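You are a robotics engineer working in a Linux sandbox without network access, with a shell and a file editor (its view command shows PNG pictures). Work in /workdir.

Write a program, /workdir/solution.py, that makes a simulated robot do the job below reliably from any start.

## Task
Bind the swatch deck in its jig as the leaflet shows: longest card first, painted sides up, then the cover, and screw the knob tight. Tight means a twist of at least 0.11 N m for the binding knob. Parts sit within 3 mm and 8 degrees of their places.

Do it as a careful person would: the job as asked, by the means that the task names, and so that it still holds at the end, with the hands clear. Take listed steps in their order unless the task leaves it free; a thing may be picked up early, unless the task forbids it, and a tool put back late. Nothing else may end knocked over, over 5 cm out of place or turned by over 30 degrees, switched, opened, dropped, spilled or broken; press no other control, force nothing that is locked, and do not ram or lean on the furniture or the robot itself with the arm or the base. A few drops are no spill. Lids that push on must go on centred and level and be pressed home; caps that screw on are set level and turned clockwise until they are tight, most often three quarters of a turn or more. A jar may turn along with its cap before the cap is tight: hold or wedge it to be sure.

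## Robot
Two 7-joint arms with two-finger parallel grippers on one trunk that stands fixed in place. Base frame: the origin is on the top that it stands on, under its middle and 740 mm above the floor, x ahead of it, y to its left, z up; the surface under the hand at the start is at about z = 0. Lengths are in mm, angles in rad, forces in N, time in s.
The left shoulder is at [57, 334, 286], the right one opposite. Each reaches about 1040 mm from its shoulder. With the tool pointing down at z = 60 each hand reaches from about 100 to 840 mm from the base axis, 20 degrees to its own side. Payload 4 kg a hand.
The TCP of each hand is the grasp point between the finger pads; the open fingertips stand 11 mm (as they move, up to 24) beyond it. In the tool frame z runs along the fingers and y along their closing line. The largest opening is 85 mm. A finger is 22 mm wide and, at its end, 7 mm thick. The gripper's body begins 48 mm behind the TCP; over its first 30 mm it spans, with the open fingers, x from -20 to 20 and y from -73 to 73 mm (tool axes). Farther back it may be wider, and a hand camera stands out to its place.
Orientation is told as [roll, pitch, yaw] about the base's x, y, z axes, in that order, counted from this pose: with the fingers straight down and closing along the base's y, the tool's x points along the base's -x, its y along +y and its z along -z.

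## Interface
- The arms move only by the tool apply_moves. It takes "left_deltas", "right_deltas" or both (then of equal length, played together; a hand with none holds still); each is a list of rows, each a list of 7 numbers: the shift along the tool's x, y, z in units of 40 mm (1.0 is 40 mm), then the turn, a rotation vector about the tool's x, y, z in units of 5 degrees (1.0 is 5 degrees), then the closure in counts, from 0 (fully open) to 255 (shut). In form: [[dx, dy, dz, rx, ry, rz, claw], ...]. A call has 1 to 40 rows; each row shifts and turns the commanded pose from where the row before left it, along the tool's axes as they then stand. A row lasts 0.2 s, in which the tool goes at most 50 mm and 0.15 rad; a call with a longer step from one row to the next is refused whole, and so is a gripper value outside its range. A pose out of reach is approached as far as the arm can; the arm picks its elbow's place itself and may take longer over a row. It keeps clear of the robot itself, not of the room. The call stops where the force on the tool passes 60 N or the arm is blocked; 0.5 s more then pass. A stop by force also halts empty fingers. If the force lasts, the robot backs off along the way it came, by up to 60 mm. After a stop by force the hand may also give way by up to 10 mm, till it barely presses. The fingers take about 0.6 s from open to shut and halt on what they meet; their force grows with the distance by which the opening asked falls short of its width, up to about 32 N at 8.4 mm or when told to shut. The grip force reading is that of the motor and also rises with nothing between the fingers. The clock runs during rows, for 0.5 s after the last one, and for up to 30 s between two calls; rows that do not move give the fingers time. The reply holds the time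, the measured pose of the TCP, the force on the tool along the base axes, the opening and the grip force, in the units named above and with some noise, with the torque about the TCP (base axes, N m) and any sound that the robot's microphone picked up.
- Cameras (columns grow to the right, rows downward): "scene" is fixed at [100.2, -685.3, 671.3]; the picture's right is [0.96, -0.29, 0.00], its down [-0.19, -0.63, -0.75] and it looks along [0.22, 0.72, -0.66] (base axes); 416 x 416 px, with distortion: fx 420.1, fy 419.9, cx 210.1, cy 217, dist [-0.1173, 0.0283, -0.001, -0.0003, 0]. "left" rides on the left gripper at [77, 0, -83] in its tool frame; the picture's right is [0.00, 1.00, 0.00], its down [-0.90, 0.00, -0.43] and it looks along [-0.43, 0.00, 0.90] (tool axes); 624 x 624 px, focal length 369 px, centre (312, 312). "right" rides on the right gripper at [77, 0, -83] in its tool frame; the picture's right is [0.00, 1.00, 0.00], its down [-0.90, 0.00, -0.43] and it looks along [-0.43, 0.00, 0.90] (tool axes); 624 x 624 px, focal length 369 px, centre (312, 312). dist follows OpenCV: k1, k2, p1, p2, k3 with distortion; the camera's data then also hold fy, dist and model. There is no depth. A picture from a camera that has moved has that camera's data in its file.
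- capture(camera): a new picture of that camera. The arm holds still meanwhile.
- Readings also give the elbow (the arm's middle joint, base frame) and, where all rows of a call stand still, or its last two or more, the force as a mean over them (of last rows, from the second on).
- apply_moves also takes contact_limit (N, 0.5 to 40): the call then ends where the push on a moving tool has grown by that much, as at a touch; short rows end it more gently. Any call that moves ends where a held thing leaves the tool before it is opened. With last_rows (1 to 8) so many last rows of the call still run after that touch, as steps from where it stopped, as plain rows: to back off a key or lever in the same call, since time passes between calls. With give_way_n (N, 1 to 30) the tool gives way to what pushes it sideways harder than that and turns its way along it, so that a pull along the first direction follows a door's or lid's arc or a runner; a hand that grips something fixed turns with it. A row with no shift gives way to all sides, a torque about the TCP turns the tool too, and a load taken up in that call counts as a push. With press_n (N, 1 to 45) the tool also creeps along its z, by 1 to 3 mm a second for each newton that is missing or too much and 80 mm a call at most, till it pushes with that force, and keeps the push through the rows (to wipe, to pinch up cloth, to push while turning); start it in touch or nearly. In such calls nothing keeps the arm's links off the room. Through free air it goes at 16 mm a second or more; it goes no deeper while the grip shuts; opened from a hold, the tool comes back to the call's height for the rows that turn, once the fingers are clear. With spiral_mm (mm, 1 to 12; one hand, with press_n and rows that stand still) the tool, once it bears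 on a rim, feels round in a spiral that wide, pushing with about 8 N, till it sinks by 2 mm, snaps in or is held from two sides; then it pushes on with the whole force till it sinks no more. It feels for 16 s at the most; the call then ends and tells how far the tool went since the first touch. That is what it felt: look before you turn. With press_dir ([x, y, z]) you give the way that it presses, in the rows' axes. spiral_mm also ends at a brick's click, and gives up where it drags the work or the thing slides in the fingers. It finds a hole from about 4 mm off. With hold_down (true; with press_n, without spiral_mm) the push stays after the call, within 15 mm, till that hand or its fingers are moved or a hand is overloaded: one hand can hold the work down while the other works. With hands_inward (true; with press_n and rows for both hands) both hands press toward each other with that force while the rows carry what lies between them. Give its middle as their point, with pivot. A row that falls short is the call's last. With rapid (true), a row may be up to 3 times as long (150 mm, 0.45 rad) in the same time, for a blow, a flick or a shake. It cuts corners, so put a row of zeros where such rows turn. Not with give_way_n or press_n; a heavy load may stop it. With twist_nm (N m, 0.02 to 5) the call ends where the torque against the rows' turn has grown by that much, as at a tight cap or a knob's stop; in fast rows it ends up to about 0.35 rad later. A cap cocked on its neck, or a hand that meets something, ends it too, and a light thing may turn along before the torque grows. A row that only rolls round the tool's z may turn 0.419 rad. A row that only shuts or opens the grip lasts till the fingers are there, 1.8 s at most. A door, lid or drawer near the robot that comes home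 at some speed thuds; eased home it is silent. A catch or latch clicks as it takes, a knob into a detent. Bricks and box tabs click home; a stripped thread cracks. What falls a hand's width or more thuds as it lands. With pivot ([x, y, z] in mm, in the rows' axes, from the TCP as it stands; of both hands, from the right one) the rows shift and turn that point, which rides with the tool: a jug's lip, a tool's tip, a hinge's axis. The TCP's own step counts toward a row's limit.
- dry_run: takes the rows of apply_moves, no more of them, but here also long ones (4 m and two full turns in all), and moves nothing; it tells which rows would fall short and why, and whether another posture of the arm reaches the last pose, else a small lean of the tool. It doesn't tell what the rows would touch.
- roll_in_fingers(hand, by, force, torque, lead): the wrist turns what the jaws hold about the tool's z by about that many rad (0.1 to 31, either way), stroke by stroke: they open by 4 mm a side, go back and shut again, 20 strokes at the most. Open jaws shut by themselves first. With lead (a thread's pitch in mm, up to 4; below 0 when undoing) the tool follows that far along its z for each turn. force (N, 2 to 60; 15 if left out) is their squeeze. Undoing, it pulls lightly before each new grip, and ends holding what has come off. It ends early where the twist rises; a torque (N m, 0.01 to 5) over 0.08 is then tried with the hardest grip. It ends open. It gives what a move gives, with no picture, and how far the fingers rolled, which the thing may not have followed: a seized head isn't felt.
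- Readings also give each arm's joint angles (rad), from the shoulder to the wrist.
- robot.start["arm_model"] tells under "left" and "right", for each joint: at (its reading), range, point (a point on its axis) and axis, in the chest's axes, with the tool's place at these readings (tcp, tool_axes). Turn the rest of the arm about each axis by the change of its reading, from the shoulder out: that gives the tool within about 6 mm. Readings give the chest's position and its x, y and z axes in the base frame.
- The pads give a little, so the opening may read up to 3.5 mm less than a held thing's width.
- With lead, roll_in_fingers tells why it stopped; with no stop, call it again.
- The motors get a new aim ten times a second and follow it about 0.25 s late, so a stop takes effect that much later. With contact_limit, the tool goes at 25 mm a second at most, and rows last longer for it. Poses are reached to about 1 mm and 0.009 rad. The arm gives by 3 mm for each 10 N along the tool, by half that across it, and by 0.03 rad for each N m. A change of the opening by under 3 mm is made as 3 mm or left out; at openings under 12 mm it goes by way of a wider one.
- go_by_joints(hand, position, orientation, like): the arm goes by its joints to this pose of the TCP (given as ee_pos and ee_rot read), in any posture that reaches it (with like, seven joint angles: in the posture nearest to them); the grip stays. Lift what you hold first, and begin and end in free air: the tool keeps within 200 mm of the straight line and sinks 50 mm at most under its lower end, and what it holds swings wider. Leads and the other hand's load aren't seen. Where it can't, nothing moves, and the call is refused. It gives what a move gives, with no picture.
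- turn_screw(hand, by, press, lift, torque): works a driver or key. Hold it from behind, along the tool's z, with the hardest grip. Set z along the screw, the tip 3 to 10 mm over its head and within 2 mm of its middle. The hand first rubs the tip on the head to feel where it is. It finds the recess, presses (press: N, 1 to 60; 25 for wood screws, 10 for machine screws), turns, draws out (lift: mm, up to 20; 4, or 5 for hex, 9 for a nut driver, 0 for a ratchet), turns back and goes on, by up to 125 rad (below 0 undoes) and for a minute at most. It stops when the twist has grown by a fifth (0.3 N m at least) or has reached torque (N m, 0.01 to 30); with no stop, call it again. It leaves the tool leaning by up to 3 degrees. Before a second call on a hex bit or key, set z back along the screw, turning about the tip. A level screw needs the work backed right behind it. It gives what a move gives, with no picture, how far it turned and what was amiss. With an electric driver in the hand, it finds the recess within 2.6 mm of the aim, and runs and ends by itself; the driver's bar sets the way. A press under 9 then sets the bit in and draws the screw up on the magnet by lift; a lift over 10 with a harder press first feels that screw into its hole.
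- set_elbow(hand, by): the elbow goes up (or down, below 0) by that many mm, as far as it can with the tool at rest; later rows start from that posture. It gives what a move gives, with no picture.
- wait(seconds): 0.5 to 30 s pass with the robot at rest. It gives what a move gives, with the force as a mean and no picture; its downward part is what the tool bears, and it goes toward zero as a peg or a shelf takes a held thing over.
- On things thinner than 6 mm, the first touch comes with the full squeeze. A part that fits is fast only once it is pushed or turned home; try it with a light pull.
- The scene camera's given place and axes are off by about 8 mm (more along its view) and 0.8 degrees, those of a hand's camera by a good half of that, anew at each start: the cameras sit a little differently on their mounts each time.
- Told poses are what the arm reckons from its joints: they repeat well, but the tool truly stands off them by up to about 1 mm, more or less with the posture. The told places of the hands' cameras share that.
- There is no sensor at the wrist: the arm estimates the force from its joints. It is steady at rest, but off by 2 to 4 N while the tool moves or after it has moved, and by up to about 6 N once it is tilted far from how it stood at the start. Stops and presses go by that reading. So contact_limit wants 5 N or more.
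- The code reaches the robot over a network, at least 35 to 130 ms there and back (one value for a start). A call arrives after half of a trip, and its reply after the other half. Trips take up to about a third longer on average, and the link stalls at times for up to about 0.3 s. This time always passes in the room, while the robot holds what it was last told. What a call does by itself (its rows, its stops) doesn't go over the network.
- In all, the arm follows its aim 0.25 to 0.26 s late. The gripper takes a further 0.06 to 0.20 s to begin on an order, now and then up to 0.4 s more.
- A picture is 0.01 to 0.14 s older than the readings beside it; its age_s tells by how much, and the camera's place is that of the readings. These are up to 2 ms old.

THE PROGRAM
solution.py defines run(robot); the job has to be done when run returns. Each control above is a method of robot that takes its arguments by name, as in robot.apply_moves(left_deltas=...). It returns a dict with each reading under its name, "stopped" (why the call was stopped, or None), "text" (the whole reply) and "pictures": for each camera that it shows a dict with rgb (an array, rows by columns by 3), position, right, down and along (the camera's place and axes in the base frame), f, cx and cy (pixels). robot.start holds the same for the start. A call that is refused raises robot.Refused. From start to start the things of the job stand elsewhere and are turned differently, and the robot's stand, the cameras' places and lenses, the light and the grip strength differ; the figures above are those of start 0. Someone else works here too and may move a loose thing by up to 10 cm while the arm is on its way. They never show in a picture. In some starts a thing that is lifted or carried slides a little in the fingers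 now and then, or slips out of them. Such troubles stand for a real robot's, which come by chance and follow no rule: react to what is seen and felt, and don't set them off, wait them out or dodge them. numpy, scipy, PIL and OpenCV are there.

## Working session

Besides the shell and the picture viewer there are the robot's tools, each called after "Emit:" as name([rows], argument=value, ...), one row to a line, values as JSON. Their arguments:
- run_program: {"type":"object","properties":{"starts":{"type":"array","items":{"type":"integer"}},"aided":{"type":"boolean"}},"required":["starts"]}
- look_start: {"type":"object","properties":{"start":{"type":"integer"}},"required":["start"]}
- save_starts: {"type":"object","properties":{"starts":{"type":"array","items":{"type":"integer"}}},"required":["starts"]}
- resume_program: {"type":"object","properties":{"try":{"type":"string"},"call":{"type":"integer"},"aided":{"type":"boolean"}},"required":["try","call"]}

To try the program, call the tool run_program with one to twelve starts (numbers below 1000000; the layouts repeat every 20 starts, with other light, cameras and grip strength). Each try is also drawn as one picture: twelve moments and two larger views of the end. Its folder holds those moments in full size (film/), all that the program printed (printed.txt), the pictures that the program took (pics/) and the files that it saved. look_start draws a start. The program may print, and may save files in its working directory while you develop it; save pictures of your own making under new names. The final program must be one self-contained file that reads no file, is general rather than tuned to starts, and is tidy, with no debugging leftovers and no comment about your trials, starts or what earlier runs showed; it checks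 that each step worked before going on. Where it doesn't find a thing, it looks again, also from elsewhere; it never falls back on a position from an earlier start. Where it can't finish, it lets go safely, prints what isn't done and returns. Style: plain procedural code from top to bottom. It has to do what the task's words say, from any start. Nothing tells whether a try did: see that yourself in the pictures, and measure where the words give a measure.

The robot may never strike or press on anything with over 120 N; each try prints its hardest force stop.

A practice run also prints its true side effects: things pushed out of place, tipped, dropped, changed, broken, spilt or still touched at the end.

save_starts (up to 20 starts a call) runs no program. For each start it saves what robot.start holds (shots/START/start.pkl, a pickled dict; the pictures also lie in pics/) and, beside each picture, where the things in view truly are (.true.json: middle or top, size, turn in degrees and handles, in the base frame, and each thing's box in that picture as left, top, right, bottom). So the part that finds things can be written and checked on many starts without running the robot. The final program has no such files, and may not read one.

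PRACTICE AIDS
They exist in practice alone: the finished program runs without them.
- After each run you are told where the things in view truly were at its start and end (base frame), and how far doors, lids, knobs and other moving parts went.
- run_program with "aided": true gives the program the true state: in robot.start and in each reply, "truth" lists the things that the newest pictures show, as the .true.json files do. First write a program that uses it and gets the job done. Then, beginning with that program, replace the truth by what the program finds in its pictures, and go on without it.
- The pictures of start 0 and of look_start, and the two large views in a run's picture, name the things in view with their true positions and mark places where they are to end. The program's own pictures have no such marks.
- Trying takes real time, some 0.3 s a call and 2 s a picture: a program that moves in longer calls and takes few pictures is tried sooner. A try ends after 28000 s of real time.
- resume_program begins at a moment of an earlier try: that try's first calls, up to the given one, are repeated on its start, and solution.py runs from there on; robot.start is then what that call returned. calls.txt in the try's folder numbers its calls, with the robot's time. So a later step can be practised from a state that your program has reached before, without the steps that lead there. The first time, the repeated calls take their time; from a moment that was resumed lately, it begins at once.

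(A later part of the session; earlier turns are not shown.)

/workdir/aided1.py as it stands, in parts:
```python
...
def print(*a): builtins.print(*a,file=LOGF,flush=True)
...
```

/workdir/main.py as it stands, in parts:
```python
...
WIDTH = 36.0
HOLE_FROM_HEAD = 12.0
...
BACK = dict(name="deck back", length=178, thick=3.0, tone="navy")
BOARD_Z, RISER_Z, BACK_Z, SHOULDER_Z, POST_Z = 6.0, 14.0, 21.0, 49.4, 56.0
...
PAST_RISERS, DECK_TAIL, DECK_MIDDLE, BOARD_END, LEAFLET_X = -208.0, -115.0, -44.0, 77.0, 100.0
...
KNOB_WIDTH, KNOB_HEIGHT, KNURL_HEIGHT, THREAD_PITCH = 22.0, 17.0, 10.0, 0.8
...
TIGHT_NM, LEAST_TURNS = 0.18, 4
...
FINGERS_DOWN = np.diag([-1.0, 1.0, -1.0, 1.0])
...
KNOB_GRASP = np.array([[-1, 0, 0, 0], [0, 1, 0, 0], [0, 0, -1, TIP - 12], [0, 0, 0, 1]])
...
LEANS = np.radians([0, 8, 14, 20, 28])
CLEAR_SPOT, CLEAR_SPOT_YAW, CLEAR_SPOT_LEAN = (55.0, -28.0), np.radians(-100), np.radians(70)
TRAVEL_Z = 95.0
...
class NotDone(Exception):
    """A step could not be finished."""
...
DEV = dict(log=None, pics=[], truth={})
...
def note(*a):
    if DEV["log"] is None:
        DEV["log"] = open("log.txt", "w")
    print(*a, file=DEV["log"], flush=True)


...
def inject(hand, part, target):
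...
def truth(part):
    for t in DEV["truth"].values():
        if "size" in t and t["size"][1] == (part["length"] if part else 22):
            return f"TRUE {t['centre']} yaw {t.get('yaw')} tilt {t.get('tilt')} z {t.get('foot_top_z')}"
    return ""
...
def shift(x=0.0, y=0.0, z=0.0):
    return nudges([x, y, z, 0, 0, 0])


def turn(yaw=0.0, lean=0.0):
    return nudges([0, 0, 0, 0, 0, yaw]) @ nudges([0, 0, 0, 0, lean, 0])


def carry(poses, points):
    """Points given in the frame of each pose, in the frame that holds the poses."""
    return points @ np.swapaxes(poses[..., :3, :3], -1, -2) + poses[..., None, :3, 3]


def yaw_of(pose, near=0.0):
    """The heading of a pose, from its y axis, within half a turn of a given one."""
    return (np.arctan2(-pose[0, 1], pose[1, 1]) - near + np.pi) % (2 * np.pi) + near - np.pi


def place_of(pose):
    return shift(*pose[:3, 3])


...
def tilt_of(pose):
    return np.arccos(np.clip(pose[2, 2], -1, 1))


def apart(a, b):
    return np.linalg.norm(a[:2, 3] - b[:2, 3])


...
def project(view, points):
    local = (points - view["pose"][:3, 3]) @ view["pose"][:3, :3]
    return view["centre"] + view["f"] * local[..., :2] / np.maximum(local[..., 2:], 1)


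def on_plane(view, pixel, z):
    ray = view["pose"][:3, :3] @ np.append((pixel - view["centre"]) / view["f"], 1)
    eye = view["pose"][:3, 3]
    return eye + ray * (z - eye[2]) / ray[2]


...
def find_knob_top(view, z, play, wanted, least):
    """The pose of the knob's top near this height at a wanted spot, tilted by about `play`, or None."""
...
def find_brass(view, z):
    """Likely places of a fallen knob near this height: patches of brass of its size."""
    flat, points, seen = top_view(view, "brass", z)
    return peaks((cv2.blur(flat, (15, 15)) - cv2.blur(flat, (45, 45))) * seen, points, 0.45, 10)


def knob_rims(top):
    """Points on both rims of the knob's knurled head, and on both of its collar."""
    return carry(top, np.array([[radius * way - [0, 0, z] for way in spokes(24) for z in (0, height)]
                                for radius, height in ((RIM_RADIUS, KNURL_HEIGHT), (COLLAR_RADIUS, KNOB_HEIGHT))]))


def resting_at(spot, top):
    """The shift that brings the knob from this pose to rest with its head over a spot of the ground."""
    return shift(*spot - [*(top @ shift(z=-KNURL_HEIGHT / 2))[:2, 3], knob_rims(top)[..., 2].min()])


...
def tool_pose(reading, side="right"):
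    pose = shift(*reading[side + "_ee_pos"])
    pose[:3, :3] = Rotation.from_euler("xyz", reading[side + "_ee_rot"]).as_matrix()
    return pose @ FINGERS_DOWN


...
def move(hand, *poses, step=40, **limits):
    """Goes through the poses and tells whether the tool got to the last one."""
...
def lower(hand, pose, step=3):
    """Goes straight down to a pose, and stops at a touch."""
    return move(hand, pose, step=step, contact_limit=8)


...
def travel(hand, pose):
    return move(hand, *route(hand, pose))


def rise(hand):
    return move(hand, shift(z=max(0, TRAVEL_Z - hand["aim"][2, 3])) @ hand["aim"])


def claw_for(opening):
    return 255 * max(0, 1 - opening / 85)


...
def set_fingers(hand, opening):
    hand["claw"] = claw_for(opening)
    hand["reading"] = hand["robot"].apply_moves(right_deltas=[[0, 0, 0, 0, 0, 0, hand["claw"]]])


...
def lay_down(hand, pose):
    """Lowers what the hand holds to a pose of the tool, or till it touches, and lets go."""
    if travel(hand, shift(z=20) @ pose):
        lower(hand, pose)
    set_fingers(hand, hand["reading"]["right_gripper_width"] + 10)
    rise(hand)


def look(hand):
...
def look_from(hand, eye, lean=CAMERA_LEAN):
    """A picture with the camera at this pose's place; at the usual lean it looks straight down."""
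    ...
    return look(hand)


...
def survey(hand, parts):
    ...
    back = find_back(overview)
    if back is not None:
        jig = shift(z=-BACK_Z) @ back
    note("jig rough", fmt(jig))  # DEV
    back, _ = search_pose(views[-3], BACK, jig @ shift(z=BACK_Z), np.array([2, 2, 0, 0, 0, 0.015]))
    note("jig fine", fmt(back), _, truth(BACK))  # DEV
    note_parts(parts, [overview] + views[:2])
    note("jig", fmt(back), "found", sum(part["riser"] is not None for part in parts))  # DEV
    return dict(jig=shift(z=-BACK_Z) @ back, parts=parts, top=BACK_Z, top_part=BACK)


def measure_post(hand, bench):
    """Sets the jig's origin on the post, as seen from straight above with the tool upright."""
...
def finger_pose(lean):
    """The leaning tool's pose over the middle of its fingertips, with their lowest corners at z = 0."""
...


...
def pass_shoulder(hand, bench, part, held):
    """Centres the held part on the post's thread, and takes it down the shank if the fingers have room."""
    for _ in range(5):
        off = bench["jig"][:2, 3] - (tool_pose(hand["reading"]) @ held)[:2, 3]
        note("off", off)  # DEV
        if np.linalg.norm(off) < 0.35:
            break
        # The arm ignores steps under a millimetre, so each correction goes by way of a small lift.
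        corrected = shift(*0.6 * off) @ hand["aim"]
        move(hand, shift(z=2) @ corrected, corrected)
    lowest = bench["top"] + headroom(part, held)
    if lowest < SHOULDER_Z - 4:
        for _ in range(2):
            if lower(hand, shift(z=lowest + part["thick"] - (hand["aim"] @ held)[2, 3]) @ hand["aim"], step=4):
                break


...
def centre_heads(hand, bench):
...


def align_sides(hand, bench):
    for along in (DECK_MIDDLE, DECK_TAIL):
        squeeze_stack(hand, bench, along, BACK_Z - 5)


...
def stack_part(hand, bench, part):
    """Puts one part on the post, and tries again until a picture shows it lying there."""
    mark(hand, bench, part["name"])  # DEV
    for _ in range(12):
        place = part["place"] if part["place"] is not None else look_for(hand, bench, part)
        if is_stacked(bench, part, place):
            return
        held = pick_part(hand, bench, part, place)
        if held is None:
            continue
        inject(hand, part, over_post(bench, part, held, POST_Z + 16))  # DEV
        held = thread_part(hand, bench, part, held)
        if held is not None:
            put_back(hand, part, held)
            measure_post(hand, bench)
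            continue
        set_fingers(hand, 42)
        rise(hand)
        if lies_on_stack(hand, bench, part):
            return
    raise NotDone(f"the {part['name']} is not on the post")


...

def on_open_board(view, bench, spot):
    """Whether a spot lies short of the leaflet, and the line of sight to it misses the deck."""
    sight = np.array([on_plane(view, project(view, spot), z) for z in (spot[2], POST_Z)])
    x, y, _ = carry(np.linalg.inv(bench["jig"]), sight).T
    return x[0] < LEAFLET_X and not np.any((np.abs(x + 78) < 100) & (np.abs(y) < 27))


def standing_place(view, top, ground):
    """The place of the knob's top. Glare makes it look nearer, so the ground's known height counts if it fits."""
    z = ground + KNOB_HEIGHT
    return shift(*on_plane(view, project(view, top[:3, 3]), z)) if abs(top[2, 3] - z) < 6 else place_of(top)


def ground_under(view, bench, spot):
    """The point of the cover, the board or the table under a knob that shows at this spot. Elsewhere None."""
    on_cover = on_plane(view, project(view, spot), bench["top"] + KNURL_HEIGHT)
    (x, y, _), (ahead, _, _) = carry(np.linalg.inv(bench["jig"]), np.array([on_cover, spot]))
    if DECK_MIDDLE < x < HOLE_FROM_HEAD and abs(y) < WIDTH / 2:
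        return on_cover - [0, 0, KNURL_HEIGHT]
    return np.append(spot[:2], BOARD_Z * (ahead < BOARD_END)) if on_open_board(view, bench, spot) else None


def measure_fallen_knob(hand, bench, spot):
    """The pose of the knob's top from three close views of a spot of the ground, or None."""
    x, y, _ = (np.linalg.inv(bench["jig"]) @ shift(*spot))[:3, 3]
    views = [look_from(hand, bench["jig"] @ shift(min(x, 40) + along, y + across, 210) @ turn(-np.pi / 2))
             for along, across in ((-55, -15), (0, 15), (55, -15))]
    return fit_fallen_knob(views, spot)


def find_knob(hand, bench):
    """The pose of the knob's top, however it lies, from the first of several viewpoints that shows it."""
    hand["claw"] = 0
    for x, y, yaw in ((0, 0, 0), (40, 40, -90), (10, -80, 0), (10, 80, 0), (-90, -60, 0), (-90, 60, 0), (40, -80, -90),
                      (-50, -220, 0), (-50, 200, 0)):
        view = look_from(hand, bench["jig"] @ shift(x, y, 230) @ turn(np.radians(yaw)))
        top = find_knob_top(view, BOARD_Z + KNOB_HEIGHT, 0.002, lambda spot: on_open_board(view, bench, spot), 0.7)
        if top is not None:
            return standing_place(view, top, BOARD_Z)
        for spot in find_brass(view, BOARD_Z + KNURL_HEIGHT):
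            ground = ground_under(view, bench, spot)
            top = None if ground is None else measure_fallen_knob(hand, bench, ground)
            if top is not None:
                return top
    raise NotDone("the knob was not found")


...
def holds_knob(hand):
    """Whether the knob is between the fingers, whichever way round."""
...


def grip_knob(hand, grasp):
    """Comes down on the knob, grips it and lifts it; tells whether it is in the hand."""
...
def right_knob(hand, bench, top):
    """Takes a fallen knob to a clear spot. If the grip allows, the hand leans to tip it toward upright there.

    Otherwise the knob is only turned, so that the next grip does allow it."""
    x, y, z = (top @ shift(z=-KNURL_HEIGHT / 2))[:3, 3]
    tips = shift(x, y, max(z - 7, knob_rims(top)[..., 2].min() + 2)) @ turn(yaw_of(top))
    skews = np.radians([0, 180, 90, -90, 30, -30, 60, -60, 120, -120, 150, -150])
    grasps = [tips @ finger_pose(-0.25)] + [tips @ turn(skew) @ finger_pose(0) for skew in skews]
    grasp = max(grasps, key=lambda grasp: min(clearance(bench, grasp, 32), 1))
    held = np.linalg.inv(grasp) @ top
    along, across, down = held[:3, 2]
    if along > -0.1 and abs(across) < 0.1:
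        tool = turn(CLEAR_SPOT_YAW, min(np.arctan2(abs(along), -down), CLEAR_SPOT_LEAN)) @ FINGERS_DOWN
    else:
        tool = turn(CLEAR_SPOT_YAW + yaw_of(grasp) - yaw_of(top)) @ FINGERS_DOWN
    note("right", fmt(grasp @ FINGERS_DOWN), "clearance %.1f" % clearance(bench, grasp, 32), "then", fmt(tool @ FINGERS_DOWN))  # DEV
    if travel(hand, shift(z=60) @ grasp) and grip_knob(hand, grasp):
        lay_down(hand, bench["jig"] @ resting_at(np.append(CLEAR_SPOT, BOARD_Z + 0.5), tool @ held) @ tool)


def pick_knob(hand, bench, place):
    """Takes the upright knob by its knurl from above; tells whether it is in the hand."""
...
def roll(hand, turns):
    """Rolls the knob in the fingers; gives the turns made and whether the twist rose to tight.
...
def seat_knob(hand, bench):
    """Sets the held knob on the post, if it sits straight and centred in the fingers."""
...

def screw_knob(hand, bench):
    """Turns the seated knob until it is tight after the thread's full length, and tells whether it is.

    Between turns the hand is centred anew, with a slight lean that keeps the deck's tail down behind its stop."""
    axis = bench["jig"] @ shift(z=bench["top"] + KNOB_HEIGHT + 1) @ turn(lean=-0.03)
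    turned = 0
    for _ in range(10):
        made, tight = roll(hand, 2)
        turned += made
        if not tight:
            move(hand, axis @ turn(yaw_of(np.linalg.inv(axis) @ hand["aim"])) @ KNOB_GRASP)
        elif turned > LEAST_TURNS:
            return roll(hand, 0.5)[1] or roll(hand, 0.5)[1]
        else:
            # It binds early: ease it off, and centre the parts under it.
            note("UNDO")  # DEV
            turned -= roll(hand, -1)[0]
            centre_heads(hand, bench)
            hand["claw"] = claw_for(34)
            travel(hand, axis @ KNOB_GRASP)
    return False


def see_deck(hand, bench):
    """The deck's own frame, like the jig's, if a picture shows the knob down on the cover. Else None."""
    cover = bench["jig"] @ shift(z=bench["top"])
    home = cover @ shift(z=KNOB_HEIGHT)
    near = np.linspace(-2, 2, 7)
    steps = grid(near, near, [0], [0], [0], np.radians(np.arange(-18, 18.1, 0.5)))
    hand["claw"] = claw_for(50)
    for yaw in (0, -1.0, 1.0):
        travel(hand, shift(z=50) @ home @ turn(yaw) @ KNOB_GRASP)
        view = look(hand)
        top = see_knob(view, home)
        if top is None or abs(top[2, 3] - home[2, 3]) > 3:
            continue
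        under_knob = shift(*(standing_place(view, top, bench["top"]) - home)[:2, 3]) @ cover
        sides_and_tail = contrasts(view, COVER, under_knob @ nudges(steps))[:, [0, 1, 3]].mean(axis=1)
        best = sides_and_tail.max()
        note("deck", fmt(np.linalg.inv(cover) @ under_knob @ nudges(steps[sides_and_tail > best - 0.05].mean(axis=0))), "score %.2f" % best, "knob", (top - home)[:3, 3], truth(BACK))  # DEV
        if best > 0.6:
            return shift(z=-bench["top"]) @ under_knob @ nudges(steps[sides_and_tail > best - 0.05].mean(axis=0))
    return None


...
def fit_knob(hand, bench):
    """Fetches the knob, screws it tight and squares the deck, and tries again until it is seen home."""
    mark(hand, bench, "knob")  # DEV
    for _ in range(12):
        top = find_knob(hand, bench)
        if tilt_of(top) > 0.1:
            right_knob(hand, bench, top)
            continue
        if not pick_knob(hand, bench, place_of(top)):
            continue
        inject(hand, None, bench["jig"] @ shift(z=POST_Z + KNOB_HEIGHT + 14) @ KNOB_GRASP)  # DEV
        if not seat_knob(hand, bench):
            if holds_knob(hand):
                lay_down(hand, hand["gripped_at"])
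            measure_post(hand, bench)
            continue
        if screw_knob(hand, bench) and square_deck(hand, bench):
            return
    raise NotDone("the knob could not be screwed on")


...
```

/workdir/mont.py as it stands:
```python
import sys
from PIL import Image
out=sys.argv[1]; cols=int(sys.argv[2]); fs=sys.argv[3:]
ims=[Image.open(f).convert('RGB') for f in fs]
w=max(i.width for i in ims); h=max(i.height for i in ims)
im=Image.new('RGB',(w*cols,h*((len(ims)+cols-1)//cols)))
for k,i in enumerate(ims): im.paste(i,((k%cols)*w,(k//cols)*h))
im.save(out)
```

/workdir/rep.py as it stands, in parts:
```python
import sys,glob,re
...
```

Emit:
resume_program(try="067_start112", call=366, aided=true)

```text
start 112: the program ran to its end; ended at 744 s after 279 calls; force stops 0; side effects: swatch back tipped; swatch back was pushed out of place; picture: runs/092_start112/film.png
truly, at the start (base frame, mm): umber swatch card middle [404.0, -23.0, 15.0], turned -90.0 degrees; sienna swatch card middle [304.0, -257.0, 15.0], turned -90.0 degrees; sap swatch card middle [412.0, -389.0, 15.0], turned -90.0 degrees; leaf swatch card middle [416.0, 109.0, 15.0], turned -90.0 degrees; viridian swatch card middle [420.0, -191.0, 15.0], turned -90.0 degrees; cerulean swatch card middle [424.0, -323.0, 15.0], turned -90.0 degrees; ultramarine swatch card middle [284.0, 43.0, 15.0], turned -90.0 degrees; violet swatch card middle [432.0, 43.0, 15.0], turned -90.0 degrees; rose swatch card middle [276.0, -323.0, 15.0], turned -90.0 degrees; alizarin swatch card middle [272.0, -191.0, 15.0], turned -90.0 degrees; burnt orange swatch card middle [268.0, 109.0, 15.0], turned -90.0 degrees; gold swatch card middle [264.0, -389.0, 15.0], turned -90.0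 degrees; lemon swatch card middle [452.0, -257.0, 15.0], turned -90.0 degrees; deck cover middle [257.0, -23.0, 16.0], turned -90.0 degrees; binding knob middle [468.0, -102.0, 15.0], turned 100.0 degrees; swatch leaflet middle [623.0, -155.0, 133.0], turned -89.0 degrees
truly, at the end (base frame, mm): umber swatch card middle [411.0, -107.0, 36.0], turned -90.0 degrees; sienna swatch card middle [415.0, -109.0, 36.0], turned -89.0 degrees; sap swatch card middle [419.0, -111.0, 37.0], turned -89.0 degrees; leaf swatch card middle [423.0, -112.0, 39.0], turned -90.0 degrees; viridian swatch card middle [427.0, -112.0, 42.0], turned -93.0 degrees; cerulean swatch card middle [432.0, -113.0, 43.0], turned -93.0 degrees; ultramarine swatch card middle [435.0, -114.0, 45.0], turned -96.0 degrees; violet swatch card middle [439.0, -115.0, 47.0], turned -98.0 degrees; rose swatch card middle [444.0, -116.0, 49.0], turned -101.0 degrees; alizarin swatch card middle [448.0, -117.0, 50.0], turned -103.0 degrees; burnt orange swatch card middle [452.0, -118.0, 52.0], turned -106.0 degrees; gold swatch card middle [462.0, -138.0, 35.0], turned -39.0 degrees; lemon swatch card middle [472.0, -142.0, 35.0], turned -21.0 degrees; deck cover middle [492.0, -142.0, 37.0], turned 19.0 degrees; binding knob middle [484.0, -138.0, 57.0], turned 102.0 degrees; deck back middle [408.0, -109.0, 53.0], turned -107.0 degrees
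0 [(([55.0, 14.0, 17.0], 90), 90), (([49.0, 16.0, 17.0], 90), 90), (([52.0, 23.0, 17.0], 90), 90), (([54.0, -29.0, 15.0], 0), 0)]
1 FAILED [(([-1.0, -2.0, 63.0], 0), 56), (([58.0, -32.0, 57.0], 55), 0), (([58.0, -32.0, 57.0], 55), 0), (([58.0, -32.0, 57.0], 55), 0), (([58.0, -32.0, 57.0], 55), 0), (([58.0, -32.0, 57.0], 55), 0), (([58.0, -32.0, 57.0], 55), 0)]
```

```bash
cd /workdir && cut -c1-260 runs/092_start112/log.txt | head -70
```

```text
  pic 0 t 389.6
  pic 1 t 394.8
  pic 2 t 397.4
  pic 3 t 399.9
FALLEN tilt 90 yaw -105 [481.11 -91.37  16.9 ] score 575 TRUE [481.0, -92.0, 17.0] yaw 168.0 tilt 90 z [4.0, 30.0]
right [483.48 -82.49  34.91] rpy [   0.    -14.32 -105.  ] clearance 5.6 then [0. 0. 0.] rpy [  -0.   70. -100.]
grip 21.6
   MOVE [ 477.49 -150.99   46.53] rpy [   0.     70.   -100.01] err [69.85 -5.59 47.54] [  -42.07 -1471.67    84.32] [0.5, 1.4, 0.3] stopped in row 1 (right hand): the held thing left the tool; the commanded pose is now the measured one
  pic 4 t 418.0
  pic 5 t 423.3
  pic 6 t 425.8
  pic 7 t 428.3
FALLEN tilt 90 yaw -90 [474.76 -90.16  16.9 ] score 633 TRUE [475.0, -90.0, 17.0] yaw -177.0 tilt 90 z [2.0, 32.0]
right [474.76 -80.97  34.91] rpy [  0.   -14.32 -90.  ] clearance 4.2 then [0. 0. 0.] rpy [  -0.   70. -100.]
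grip 22.0
   MOVE [474.75 -81.08  95.  ] rpy [  0.   -14.34 -89.96] err [-0.22 -0.25 -0.77] [-0.75  0.2  -2.94] [-0.1, 0.5, 0.0] stopped in row 2 (right hand): the held thing left the tool; the commanded pose is now the measured one
  pic 8 t 443.4
  pic 9 t 448.6
  pic 10 t 451.1
  pic 11 t 453.7
FALLEN tilt 90 yaw -75 [477.56 -82.27  16.9 ] score 679 TRUE [478.0, -83.0, 17.0] yaw -165.0 tilt 90 z [2.0, 33.0]
right [475.18 -73.39  34.91] rpy [  0.   -14.32 -75.  ] clearance 4.8 then [0. 0. 0.] rpy [  -0.   70. -100.]
grip 21.2
   MOVE [ 477.49 -150.99   26.53] rpy [   0.     70.   -100.01] err [ 7.05 -0.   -2.47] [  0.35 -10.67  -6.89] [-5.5, -0.8, 0.5] stopped in row 7 (right hand): the force on the tool changed by as much as was asked; the commanded pose now lies on the row's line
  pic 12 t 476.3
disc [ 480.71 -133.93   22.62] rpy [-0.  0.  0.] share 1.00 marks 0.004 TRUE [480.0, -135.0, 15.0] yaw 125.0 tilt 0 z [6.0, 23.0]
  pic 13 t 480.0
disc [ 480.03 -133.95   23.64] rpy [ 0. -0.  0.] share 0.80 marks 0.002 TRUE [480.0, -135.0, 15.0] yaw 125.0 tilt 0 z [6.0, 23.0]
knob grasp [ 480.61 -133.88   34.  ] rpy [0. 0. 0.] clearance 6.872139571715628
grip 21.6
==== drop 0
  pic 14 t 495.8
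  pic 15 t 500.9
  pic 16 t 503.5
  pic 17 t 506.0
FALLEN tilt 90 yaw -98 [ 425.7 -109.2   60.9] score 50 TRUE [425.0, -108.0, 63.0] yaw 104.0 tilt 0 z [55.0, 72.0]
  pic 18 t 509.3
  pic 19 t 511.9
  pic 20 t 514.4
FALLEN tilt 56 yaw -150 [ 423.09 -109.18   60.14] score 110 TRUE [425.0, -108.0, 63.0] yaw 104.0 tilt 0 z [55.0, 72.0]
  pic 21 t 517.5
  pic 22 t 520.8
  pic 23 t 523.4
  pic 24 t 526.0
FALLEN tilt 56 yaw -135 [ 424.28 -109.7    60.14] score 66 TRUE [425.0, -108.0, 63.0] yaw 104.0 tilt 0 z [55.0, 72.0]
  pic 25 t 531.0
  pic 26 t 533.6
  pic 27 t 536.1
FALLEN tilt 90 yaw -90 [278.55 -23.42  16.9 ] score -565 TRUE [425.0, -108.0, 63.0] yaw 104.0 tilt 0 z [55.0, 72.0]
  pic 28 t 541.6
  pic 29 t 546.9
  pic 30 t 549.4
  pic 31 t 552.0
FALLEN tilt 56 yaw -135 [ 423.82 -109.6    60.14] score 171 TRUE [425.0, -108.0, 63.0] yaw 104.0 tilt 0 z [55.0, 72.0]
  pic 32 t 557.5
  pic 33 t 562.7
  pic 34 t 565.3
  pic 35 t 567.9
FALLEN tilt 90 yaw -98 [ 425.56 -108.74   60.9 ] score 13 TRUE [425.0, -108.0, 63.0] yaw 104.0 tilt 0 z [55.0, 72.0]
  pic 36 t 571.3
  pic 37 t 573.8
  pic 38 t 576.4
FALLEN tilt 56 yaw -135 [ 423.76 -109.61   60.14] score 121 TRUE [425.0, -108.0, 63.0] yaw 104.0 tilt 0 z [55.0, 72.0]
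  pic 39 t 581.8
  pic 40 t 585.4
  pic 41 t 590.7
  pic 42 t 593.2
  pic 43 t 595.8
FALLEN tilt 56 yaw -135 [ 423.91 -109.37   60.14] score 113 TRUE [425.0, -108.0, 63.0] yaw 104.0 tilt 0 z [55.0, 72.0]
  pic 44 t 599.0
```

```bash
cd /workdir && python3 rep.py 067 | grep 112; sed -n '70,200p' runs/092_start112/log.txt | cut -c1-260 | grep -v "  pic" | head -20; python3 mont.py /tmp/m.png 4 runs/092_start112/film/0[0-7]*.png; ls runs/092_start112/film
```

```text
067_start112 Not done: the knob was not found. Not fitted: knob. | 82 mm :slide(x-0.5 z-1.9 p1) knob t:SLIP[ 467.93 -101.28   95.  ]
FALLEN tilt 56 yaw -135 [ 424.01 -109.79   60.14] score 281 TRUE [425.0, -108.0, 63.0] yaw 104.0 tilt 0 z [55.0, 72.0]
right [ 430.08 -103.72   80.11] rpy [   0.    -14.32 -135.  ] clearance 3.5 then [0. 0. 0.] rpy [   0.     41.68 -100.  ]
grip 22.0
settle 11.9
   MOVE [ 478.46 -145.47   53.29] rpy [   0.     41.68 -100.01] err [ 4.06  8.12 -7.65] [-18.29   8.6    2.62] [3.3, -3.2, 18.7] None
settle 12.2
   MOVE [ 486.1 -148.9   95. ] rpy [   0.92   42.17 -100.21] err [-3.86 -8.77  7.56] [ 19.33 -11.97  -3.82] [-3.0, -2.6, -0.3] None
FALLEN tilt 0 yaw 7 [ 488.99 -136.9     8.5 ] score 440 TRUE [484.0, -138.0, 57.0] yaw 102.0 tilt 55 z [42.0, 72.0]
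knob grasp [ 488.99 -136.9    28.  ] rpy [0. 0. 0.] clearance 0.8721395717156248
FALLEN tilt 0 yaw 7 [ 489.34 -137.17    8.5 ] score 435 TRUE [484.0, -138.0, 57.0] yaw 102.0 tilt 55 z [42.0, 72.0]
knob grasp [ 489.34 -137.17   28.  ] rpy [0. 0. 0.] clearance 0.8721395717156248
FALLEN tilt 0 yaw 7 [ 488.99 -137.11    8.5 ] score 440 TRUE [484.0, -138.0, 57.0] yaw 102.0 tilt 55 z [42.0, 72.0]
knob grasp [ 488.99 -137.11   28.  ] rpy [0. 0. 0.] clearance 0.8721395717156248
disc [ 492.77 -148.27   22.77] rpy [-0.01  0.   -0.  ] share 0.54 marks 0.116 TRUE [484.0, -138.0, 57.0] yaw 102.0 tilt 55 z [42.0, 72.0]
FALLEN tilt 0 yaw 7 [ 488.6  -137.26    8.5 ] score 442 TRUE [484.0, -138.0, 57.0] yaw 102.0 tilt 55 z [42.0, 72.0]
knob grasp [ 488.6  -137.26   28.  ] rpy [0. 0. 0.] clearance 0.8721395717156248
FALLEN tilt 0 yaw 7 [ 489.28 -137.26    8.5 ] score 433 TRUE [484.0, -138.0, 57.0] yaw 102.0 tilt 55 z [42.0, 72.0]
knob grasp [ 489.28 -137.26   28.  ] rpy [0. 0. 0.] clearance 0.8721395717156248
FALLEN tilt 0 yaw 7 [ 489.23 -137.44    8.5 ] score 433 TRUE [484.0, -138.0, 57.0] yaw 102.0 tilt 55 z [42.0, 72.0]
knob grasp [ 489.23 -137.44   28.  ] rpy [0. 0. 0.] clearance 0.8721395717156248
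00_384s.png
01_404s.png
02_426s.png
03_475s.png
04_501s.png
05_530s.png
06_562s.png
07_592s.png
08_624s.png
09_694s.png
10_732s.png
11_744s.png
```

View /tmp/m.png

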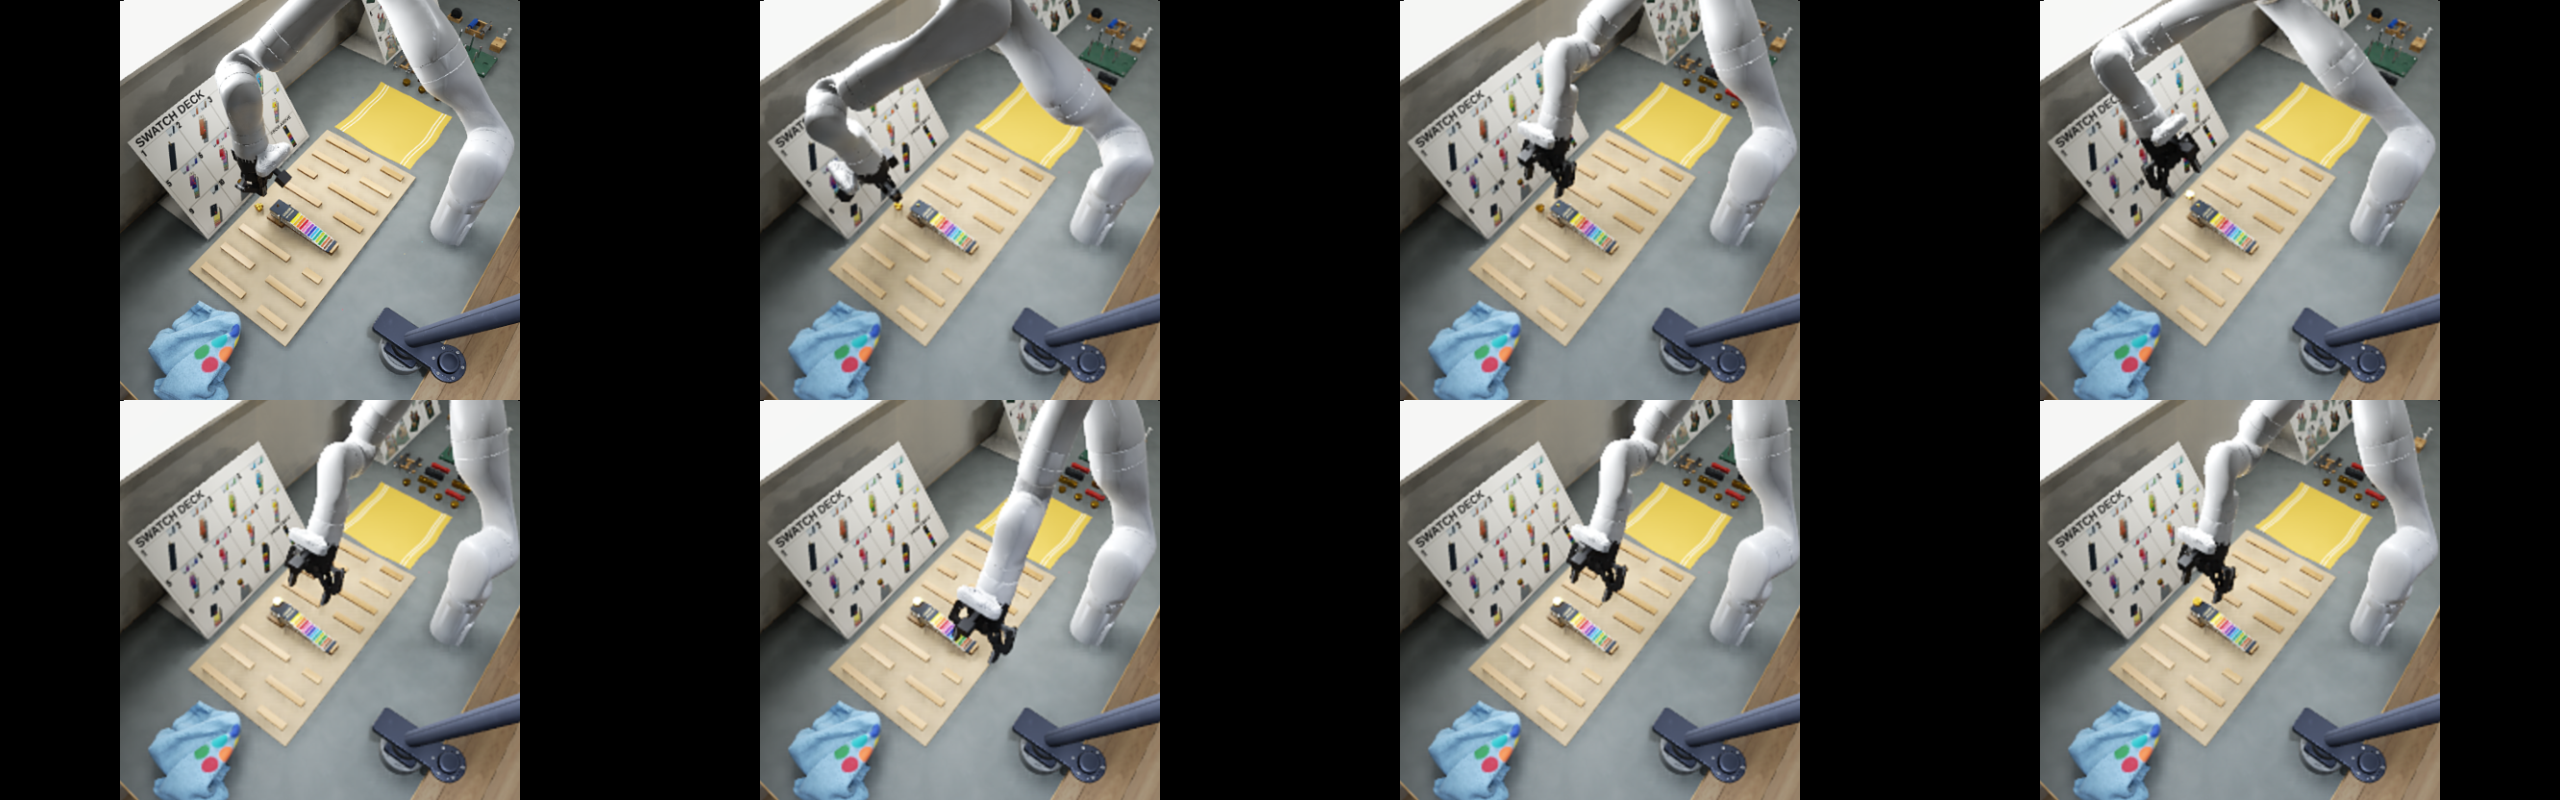

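```bash
cd /workdir && python3 - <<'E'
s=open('main.py').read()
def rep(a,b):
    global s
    assert s.count(a)==1,(s.count(a),a)
    s=s.replace(a,b)
a=s.index('def on_open_board('); b=s.index('def standing_place(')
s=s[:a]+'''def ground_under(view, bench, spot):
    """The height of the cover, the board or the table under a knob that shows at this spot; elsewhere not a number."""
    sight = np.array([on_plane(view, project(view, spot), z + KNURL_HEIGHT) for z in (BOARD_Z, bench["top"])])
    x, y, _ = carry(np.linalg.inv(bench["jig"]), sight).T
    if DECK_MIDDLE < x[1] < HOLE_FROM_HEAD and abs(y[1]) < WIDTH / 2:
        return bench["top"]
    if x[0] > LEAFLET_X or abs(y[0]) > 280 or np.any((np.abs(x + 78) < 100) & (np.abs(y) < 27)):
        return np.nan
    return BOARD_Z if x[0] < BOARD_END else 0.0


'''+s[b:]
a=s.index('def ground_under(view, bench, spot):\n    """The point'); b=s.index('def measure_fallen_knob(')
s=s[:a]+s[b:]
a=s.index('        top = find_knob_top(view, BOARD_Z + KNOB_HEIGHT, 0.002, lambda spot: on_open'); b=s.index('    raise NotDone("the knob was not found")')
s=s[:a]+'''        for z in (BOARD_Z, bench["top"]):
            top = find_knob_top(view, z + KNOB_HEIGHT, 0.002, lambda at: abs(ground_under(view, bench, at) - z) < 9, 0.7)
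            if top is not None:
                return standing_place(view, top, ground_under(view, bench, top[:3, 3]))
        for spot in find_brass(view, BOARD_Z + KNURL_HEIGHT):
            ground = ground_under(view, bench, spot)
            if np.isfinite(ground):
                spot = on_plane(view, project(view, spot), ground + KNURL_HEIGHT) - [0, 0, KNURL_HEIGHT]
                top = measure_fallen_knob(hand, bench, spot)
                if top is not None:
                    return top
'''+s[b:]
rep('''shift(x, y, max(z - 7, knob_rims(top)[..., 2].min() + 2))''','''shift(x, y, knob_rims(top)[..., 2].min() + 2)''')
rep('''    x, y, z = (top @ shift(z=-KNURL_HEIGHT / 2))[:3, 3]
    tips = shift(x, y, knob''','''    head = top @ shift(z=-KNURL_HEIGHT / 2)
    tips = shift(*head[:2, 3], knob''')
open('main.py','w').write(s)
E
cat > snip.py <<'E'
hand["gripped_at"]=None
top=find_knob(hand,bench)
head=top@shift(z=-5)
for n,(lean,tipz) in enumerate([(-0.25,8),(-0.25,8),(-0.25,8),(0,8),(0,8),(0,8),(-0.25,10),(-0.25,10),(-0.25,10)]):
    grasp=shift(*head[:2,3],tipz)@turn(yaw_of(top))@finger_pose(lean)
    travel(hand,shift(z=60)@grasp)
    ok=grip_knob(hand,grasp); w=hand["reading"]["right_gripper_width"]
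    hand["reading"]=robot.wait(seconds=2)
    r=robot.capture(camera="right"); k={x["name"]:x for x in r.get("truth",[])}.get("binding knob")
    t=tool_pose(hand["reading"])
    print(lean,tipz,ok,w,hand["reading"]["right_gripper_width"],"held",(np.linalg.inv(t)@shift(*k["centre"]))[:3,3],"expected",(np.linalg.inv(grasp)@top@shift(z=-8.5))[:3,3],k.get("tilt"))
    if holds_knob(hand) and n<8: lay_down(hand,grasp)
    if n<8:
        top=find_knob(hand,bench); head=top@shift(z=-5)
held=np.linalg.inv(grasp)@top
tool=turn(CLEAR_SPOT_YAW,CLEAR_SPOT_LEAN)@FINGERS_DOWN
goal=bench["jig"] @ resting_at(np.append(CLEAR_SPOT, BOARD_Z + 0.5), tool @ held) @ tool
travel(hand,shift(z=30)@goal)
for z in (20,14,11,8,6,4,2,0):
    ok=lower(hand,shift(z=z)@goal); r=robot.wait(seconds=0.5)
    print(z,ok,np.array(r["right_ee_pos"])-goal[:3,3],r["right_wrist_force"],r["right_torque"])
look(hand); robot.capture(camera="scene")
set_fingers(hand,32); rise(hand); find_knob(hand,bench); print(truth(None))
E
python3 mktest.py 067_start112 knob snip.py
```

```text
call ['353']
```

Emit:
resume_program(try="067_start112", call=366, aided=true)

```text
start 112: the program ran to its end; ended at 712 s after 241 calls; force stops 0; side effects: none; picture: runs/093_start112/film.png
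truly, at the start (base frame, mm): umber swatch card middle [404.0, -23.0, 15.0], turned -90.0 degrees; sienna swatch card middle [304.0, -257.0, 15.0], turned -90.0 degrees; sap swatch card middle [412.0, -389.0, 15.0], turned -90.0 degrees; leaf swatch card middle [416.0, 109.0, 15.0], turned -90.0 degrees; viridian swatch card middle [420.0, -191.0, 15.0], turned -90.0 degrees; cerulean swatch card middle [424.0, -323.0, 15.0], turned -90.0 degrees; ultramarine swatch card middle [284.0, 43.0, 15.0], turned -90.0 degrees; violet swatch card middle [432.0, 43.0, 15.0], turned -90.0 degrees; rose swatch card middle [276.0, -323.0, 15.0], turned -90.0 degrees; alizarin swatch card middle [272.0, -191.0, 15.0], turned -90.0 degrees; burnt orange swatch card middle [268.0, 109.0, 15.0], turned -90.0 degrees; gold swatch card middle [264.0, -389.0, 15.0], turned -90.0 degrees; lemon swatch card middle [452.0, -257.0, 15.0], turned -90.0 degrees; deck cover middle [257.0, -23.0, 16.0], turned -90.0 degrees; binding knob middle [468.0, -102.0, 15.0], turned 100.0 degrees; swatch leaflet middle [623.0, -155.0, 133.0], turned -89.0 degrees
truly, at the end (base frame, mm): umber swatch card middle [352.0, -106.0, 23.0], turned -90.0 degrees; sienna swatch card middle [356.0, -106.0, 25.0], turned -90.0 degrees; sap swatch card middle [360.0, -106.0, 27.0], turned -90.0 degrees; leaf swatch card middle [364.0, -107.0, 29.0], turned -90.0 degrees; viridian swatch card middle [369.0, -106.0, 31.0], turned -90.0 degrees; cerulean swatch card middle [373.0, -106.0, 32.0], turned -90.0 degrees; ultramarine swatch card middle [376.0, -106.0, 34.0], turned -90.0 degrees; violet swatch card middle [380.0, -106.0, 36.0], turned -90.0 degrees; rose swatch card middle [385.0, -106.0,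 38.0], turned -90.0 degrees; alizarin swatch card middle [389.0, -106.0, 40.0], turned -90.0 degrees; burnt orange swatch card middle [393.0, -106.0, 42.0], turned -90.0 degrees; gold swatch card middle [397.0, -106.0, 44.0], turned -90.0 degrees; lemon swatch card middle [401.0, -106.0, 46.0], turned -90.0 degrees; deck cover middle [405.0, -106.0, 48.0], turned -90.0 degrees; binding knob middle [480.0, -134.0, 15.0], turned 155.0 degrees; deck back middle [348.0, -107.0, 37.0], turned -90.0 degrees
-0.25 8 True 21.6 21.6 held [-5.36 -0.49 18.3 ] expected [-4.92  0.   17.88] 90
-0.25 8 True 21.2 21.2 held [-5.62 -0.72 18.44] expected [-4.92 -0.   17.88] 90
-0.25 8 True 21.2 21.2 held [-4.93 -0.05 18.19] expected [-4.92  0.   17.88] 90
0 8 True 21.2 21.2 held [-3.19 -0.49 14.1 ] expected [-3.5  0.  14.1] 90
0 8 True 21.2 21.2 held [-4.18 -0.37 13.9 ] expected [-3.5  0.  14.1] 90
0 8 True 21.2 21.2 held [-4.19 -0.73 14.11] expected [-3.5  0.  14.1] 90
-0.25 10 True 21.2 21.2 held [-4.73 -0.26 20.12] expected [-4.42  0.   19.82] 90
-0.25 10 True 21.2 21.2 held [-4.75 -0.47 19.9 ] expected [-4.42 -0.   19.82] 90
-0.25 10 True 21.2 21.2 held [-4.4  -0.34 21.02] expected [-4.42 -0.   19.82] 90
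20 True [ 0.03  0.19 19.96] [-5.2, -0.8, -0.4] [0.49, -0.46, -0.71]
14 True [ 0.13  0.19 14.16] [-4.6, -2.1, -0.1] [0.6, -0.38, -0.6]
11 True [ 0.13  0.19 11.46] [-4.1, -1.6, 0.5] [0.49, -0.36, -0.5]
8 True [ 0.13 -0.11  8.56] [-4.4, -0.8, 0.2] [0.51, -0.5, -0.61]
6 True [0.03 0.39 7.86] [-4.5, -1.2, 2.9] [0.36, -0.53, -0.6]
4 True [-0.37  0.69  6.66] [-5.7, -0.4, 6.6] [-0.04, -0.46, -0.76]
2 False [-0.27  0.79  6.06] [-4.2, 0.6, 12.4] [-0.73, -0.35, -0.51]
0 False [-0.27  0.79  5.66] [-3.8, -0.6, 0.2] [0.39, -0.37, -0.56]
TRUE [480.0, -134.0, 15.0] yaw 155.0 tilt 0 z [6.0, 23.0]
```

```bash
cd /workdir && python3 - <<'E'
s=open('main.py').read()
def rep(a,b):
    global s
    assert s.count(a)==1,(s.count(a),a)
    s=s.replace(a,b)
rep("np.radians(-100), np.radians(70)","np.radians(-100), np.radians(63)")
rep("finger_pose(-0.25)]","finger_pose(-0.3)]")
rep("tool = turn(CLEAR_SPOT_YAW + yaw_of(grasp) - yaw_of(top)) @ FINGERS_DOWN","tool = turn(CLEAR_SPOT_YAW - yaw_of(top)) @ grasp")
a=s.index('def screw_knob('); b=s.index('def see_deck(')
s=s[:a]+'''def knob_axis(bench):
    """Where the fingers turn the knob, with a slight lean that keeps the deck's tail down behind its stop."""
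    return bench["jig"] @ shift(z=bench["top"] + KNOB_HEIGHT + 1) @ turn(lean=-0.03)


def reach_round_knob(hand, bench):
    hand["claw"] = claw_for(34)
    travel(hand, knob_axis(bench) @ KNOB_GRASP)


def place_knob(hand, bench):
    """Gets the knob onto the post, however it lies, and leaves the fingers round it."""
    for _ in range(12):
        top = find_knob(hand, bench)
        if apart(top, bench["jig"]) < 6:
            # It is on the post already, and lifting it would take the deck along.
            reach_round_knob(hand, bench)
            return
        if tilt_of(top) > 0.1 or top[2, 3] > POST_Z:
            right_knob(hand, bench, top)
            continue
        measure_post(hand, bench)
        bench["turns"] = 0
        if pick_knob(hand, bench, place_of(top)):
            inject(hand, None, bench["jig"] @ shift(z=POST_Z + KNOB_HEIGHT + 14) @ KNOB_GRASP)  # DEV
            if seat_knob(hand, bench):
                return
        if holds_knob(hand):
            lay_down(hand, hand["gripped_at"])
    raise NotDone("the knob could not be set on the post")


def screw_knob(hand, bench):
    """Turns the seated knob until it is tight after the thread's full length, and tells whether it is."""
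    axis = knob_axis(bench)
    for _ in range(10):
        made, tight = roll(hand, 2)
        bench["turns"] += made
        if not tight:
            move(hand, axis @ turn(yaw_of(np.linalg.inv(axis) @ hand["aim"])) @ KNOB_GRASP)
        elif bench["turns"] > LEAST_TURNS:
            return roll(hand, 0.5)[1] or roll(hand, 0.5)[1]
        else:
            # It binds early: ease it off, and centre the parts under it.
            note("UNDO")  # DEV
            bench["turns"] -= roll(hand, -1)[0]
            centre_heads(hand, bench)
            reach_round_knob(hand, bench)
    return False


'''+s[b:]
a=s.index('    for _ in range(12):\n        top = find_knob(hand, bench)\n        if tilt_of(top) > 0.1:\n'); b=s.index('        if screw_knob(hand, bench) and square_deck')
s=s[:a]+'''    for _ in range(2):
        place_knob(hand, bench)
'''+s[b:]
rep('''    align_sides(hand, bench)
    measure_post(hand, bench)
    fit_knob''','''    align_sides(hand, bench)
    fit_knob''')
rep("top=BACK_Z, top_part=BACK)","top=BACK_Z, top_part=BACK, turns=0)")
open('main.py','w').write(s)
E
cat > snip_right.py <<'E'
hand["gripped_at"]=None; bench["turns"]=0
rng=np.random.default_rng()
def K():
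    k=DEV["truth"].get("binding knob")
    return (np.array(k["centre"])-bench["jig"][:3,3].round()).astype(int).tolist(), k.get("tilt",0)
for n in range(N):
    seq=[]
    for _ in range(8):
        top=find_knob(hand,bench)
        seq.append((*K(),round(np.degrees(tilt_of(top)))))
        if apart(top,bench["jig"])<6: break
        if tilt_of(top)>0.1 or top[2,3]>POST_Z: right_knob(hand,bench,top)
        elif pick_knob(hand,bench,place_of(top)): break
    else:
        print(n,"FAILED",seq); return
    print(n,*seq); note("==== drop",n)
    if not holds_knob(hand): break
    goal=bench["jig"]@shift(rng.uniform(38,58),rng.uniform(-35,35),rng.uniform(55,95)) if rng.random()<0.65 else bench["jig"]@shift(rng.uniform(4,25),rng.uniform(-3,3),rng.uniform(92,100))
    if n==N-1: goal=bench["jig"]@shift(0,0,98)
    travel(hand, goal@turn(rng.uniform(-0.5,0.3),lean=rng.uniform(-0.1,0.4) if goal[2,3]<90 else 0)@FINGERS_DOWN)
    robot.apply_moves(right_deltas=[[rng.normal()*0.05,rng.normal()*0.05,-0.2,0,0,0,claw_for(32)]]*3)
    hand["reading"]=robot.wait(seconds=2); hand["aim"]=tool_pose(hand["reading"]); hand["claw"]=0
fit_knob(hand,bench); print("done"); look_from(hand, bench["jig"] @ shift(-40, 0, 220))
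E
sed 's/\bN\b/6/g' snip_right.py > snip.py; python3 mktest.py 089_start138 knob snip.py
```

```text
call ['384']
```

Emit:
resume_program(try="089_start138", call=397, aided=true)

```text
start 138: the program ran to its end; ended at 837 s after 230 calls; force stops 0; side effects: none; picture: runs/094_start138/film.png
truly, at the start (base frame, mm): umber swatch card middle [354.0, 27.0, 15.0], turned -90.0 degrees; sienna swatch card middle [254.0, -207.0, 15.0], turned -90.0 degrees; sap swatch card middle [362.0, -339.0, 15.0], turned -90.0 degrees; leaf swatch card middle [366.0, 159.0, 15.0], turned -90.0 degrees; viridian swatch card middle [370.0, -141.0, 15.0], turned -90.0 degrees; cerulean swatch card middle [374.0, -273.0, 15.0], turned -90.0 degrees; ultramarine swatch card middle [234.0, 93.0, 15.0], turned -90.0 degrees; violet swatch card middle [382.0, 93.0, 15.0], turned -90.0 degrees; rose swatch card middle [226.0, -273.0, 15.0], turned -90.0 degrees; alizarin swatch card middle [222.0, -141.0, 15.0], turned -90.0 degrees; burnt orange swatch card middle [218.0, 159.0, 15.0], turned -90.0 degrees; gold swatch card middle [214.0, -339.0, 15.0], turned -90.0 degrees; lemon swatch card middle [402.0, -207.0, 15.0], turned -90.0 degrees; deck cover middle [207.0, 27.0, 16.0], turned -90.0 degrees; binding knob middle [420.0, -76.0, 15.0], turned -13.0 degrees; swatch leaflet middle [577.0, -43.0, 133.0], turned -91.0 degrees
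truly, at the end (base frame, mm): umber swatch card middle [302.0, -56.0, 23.0], turned -90.0 degrees; sienna swatch card middle [307.0, -56.0, 25.0], turned -90.0 degrees; sap swatch card middle [310.0, -56.0, 27.0], turned -90.0 degrees; leaf swatch card middle [314.0, -56.0, 29.0], turned -90.0 degrees; viridian swatch card middle [318.0, -56.0, 31.0], turned -90.0 degrees; cerulean swatch card middle [322.0, -56.0, 32.0], turned -90.0 degrees; ultramarine swatch card middle [326.0, -56.0, 34.0], turned -90.0 degrees; violet swatch card middle [331.0, -56.0, 36.0], turned -90.0 degrees; rose swatch card middle [334.0, -56.0, 38.0], turned -90.0 degrees; alizarin swatch card middle [338.0, -56.0, 40.0], turned -90.0 degrees; burnt orange swatch card middle [342.0, -56.0, 42.0], turned -90.0 degrees; gold swatch card middle [346.0, -56.0, 44.0], turned -90.0 degrees; lemon swatch card middle [350.0, -56.0, 46.0], turned -90.0 degrees; deck cover middle [354.0, -56.0, 48.0], turned -90.0 degrees; binding knob middle [407.0, -59.0, 17.0], turned 7.0 degrees; deck back middle [298.0, -56.0, 37.0], turned -90.0 degrees
0 ([53, 30, 15], 180, 180) ([51, 18, 15], 180, 180) ([59, -34, 17], 90, 90) ([55, -30, 15], 0, 0)
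1 ([47, 10, 15], 0, 0)
2 FAILED [([32, -4, 17], 90, 90), ([32, -4, 17], 90, 90), ([32, -4, 17], 90, 90), ([32, -4, 17], 90, 90), ([32, -4, 17], 90, 90), ([32, -4, 17], 90, 90), ([32, -4, 17], 90, 90), ([32, -4, 17], 90, 90)]
```

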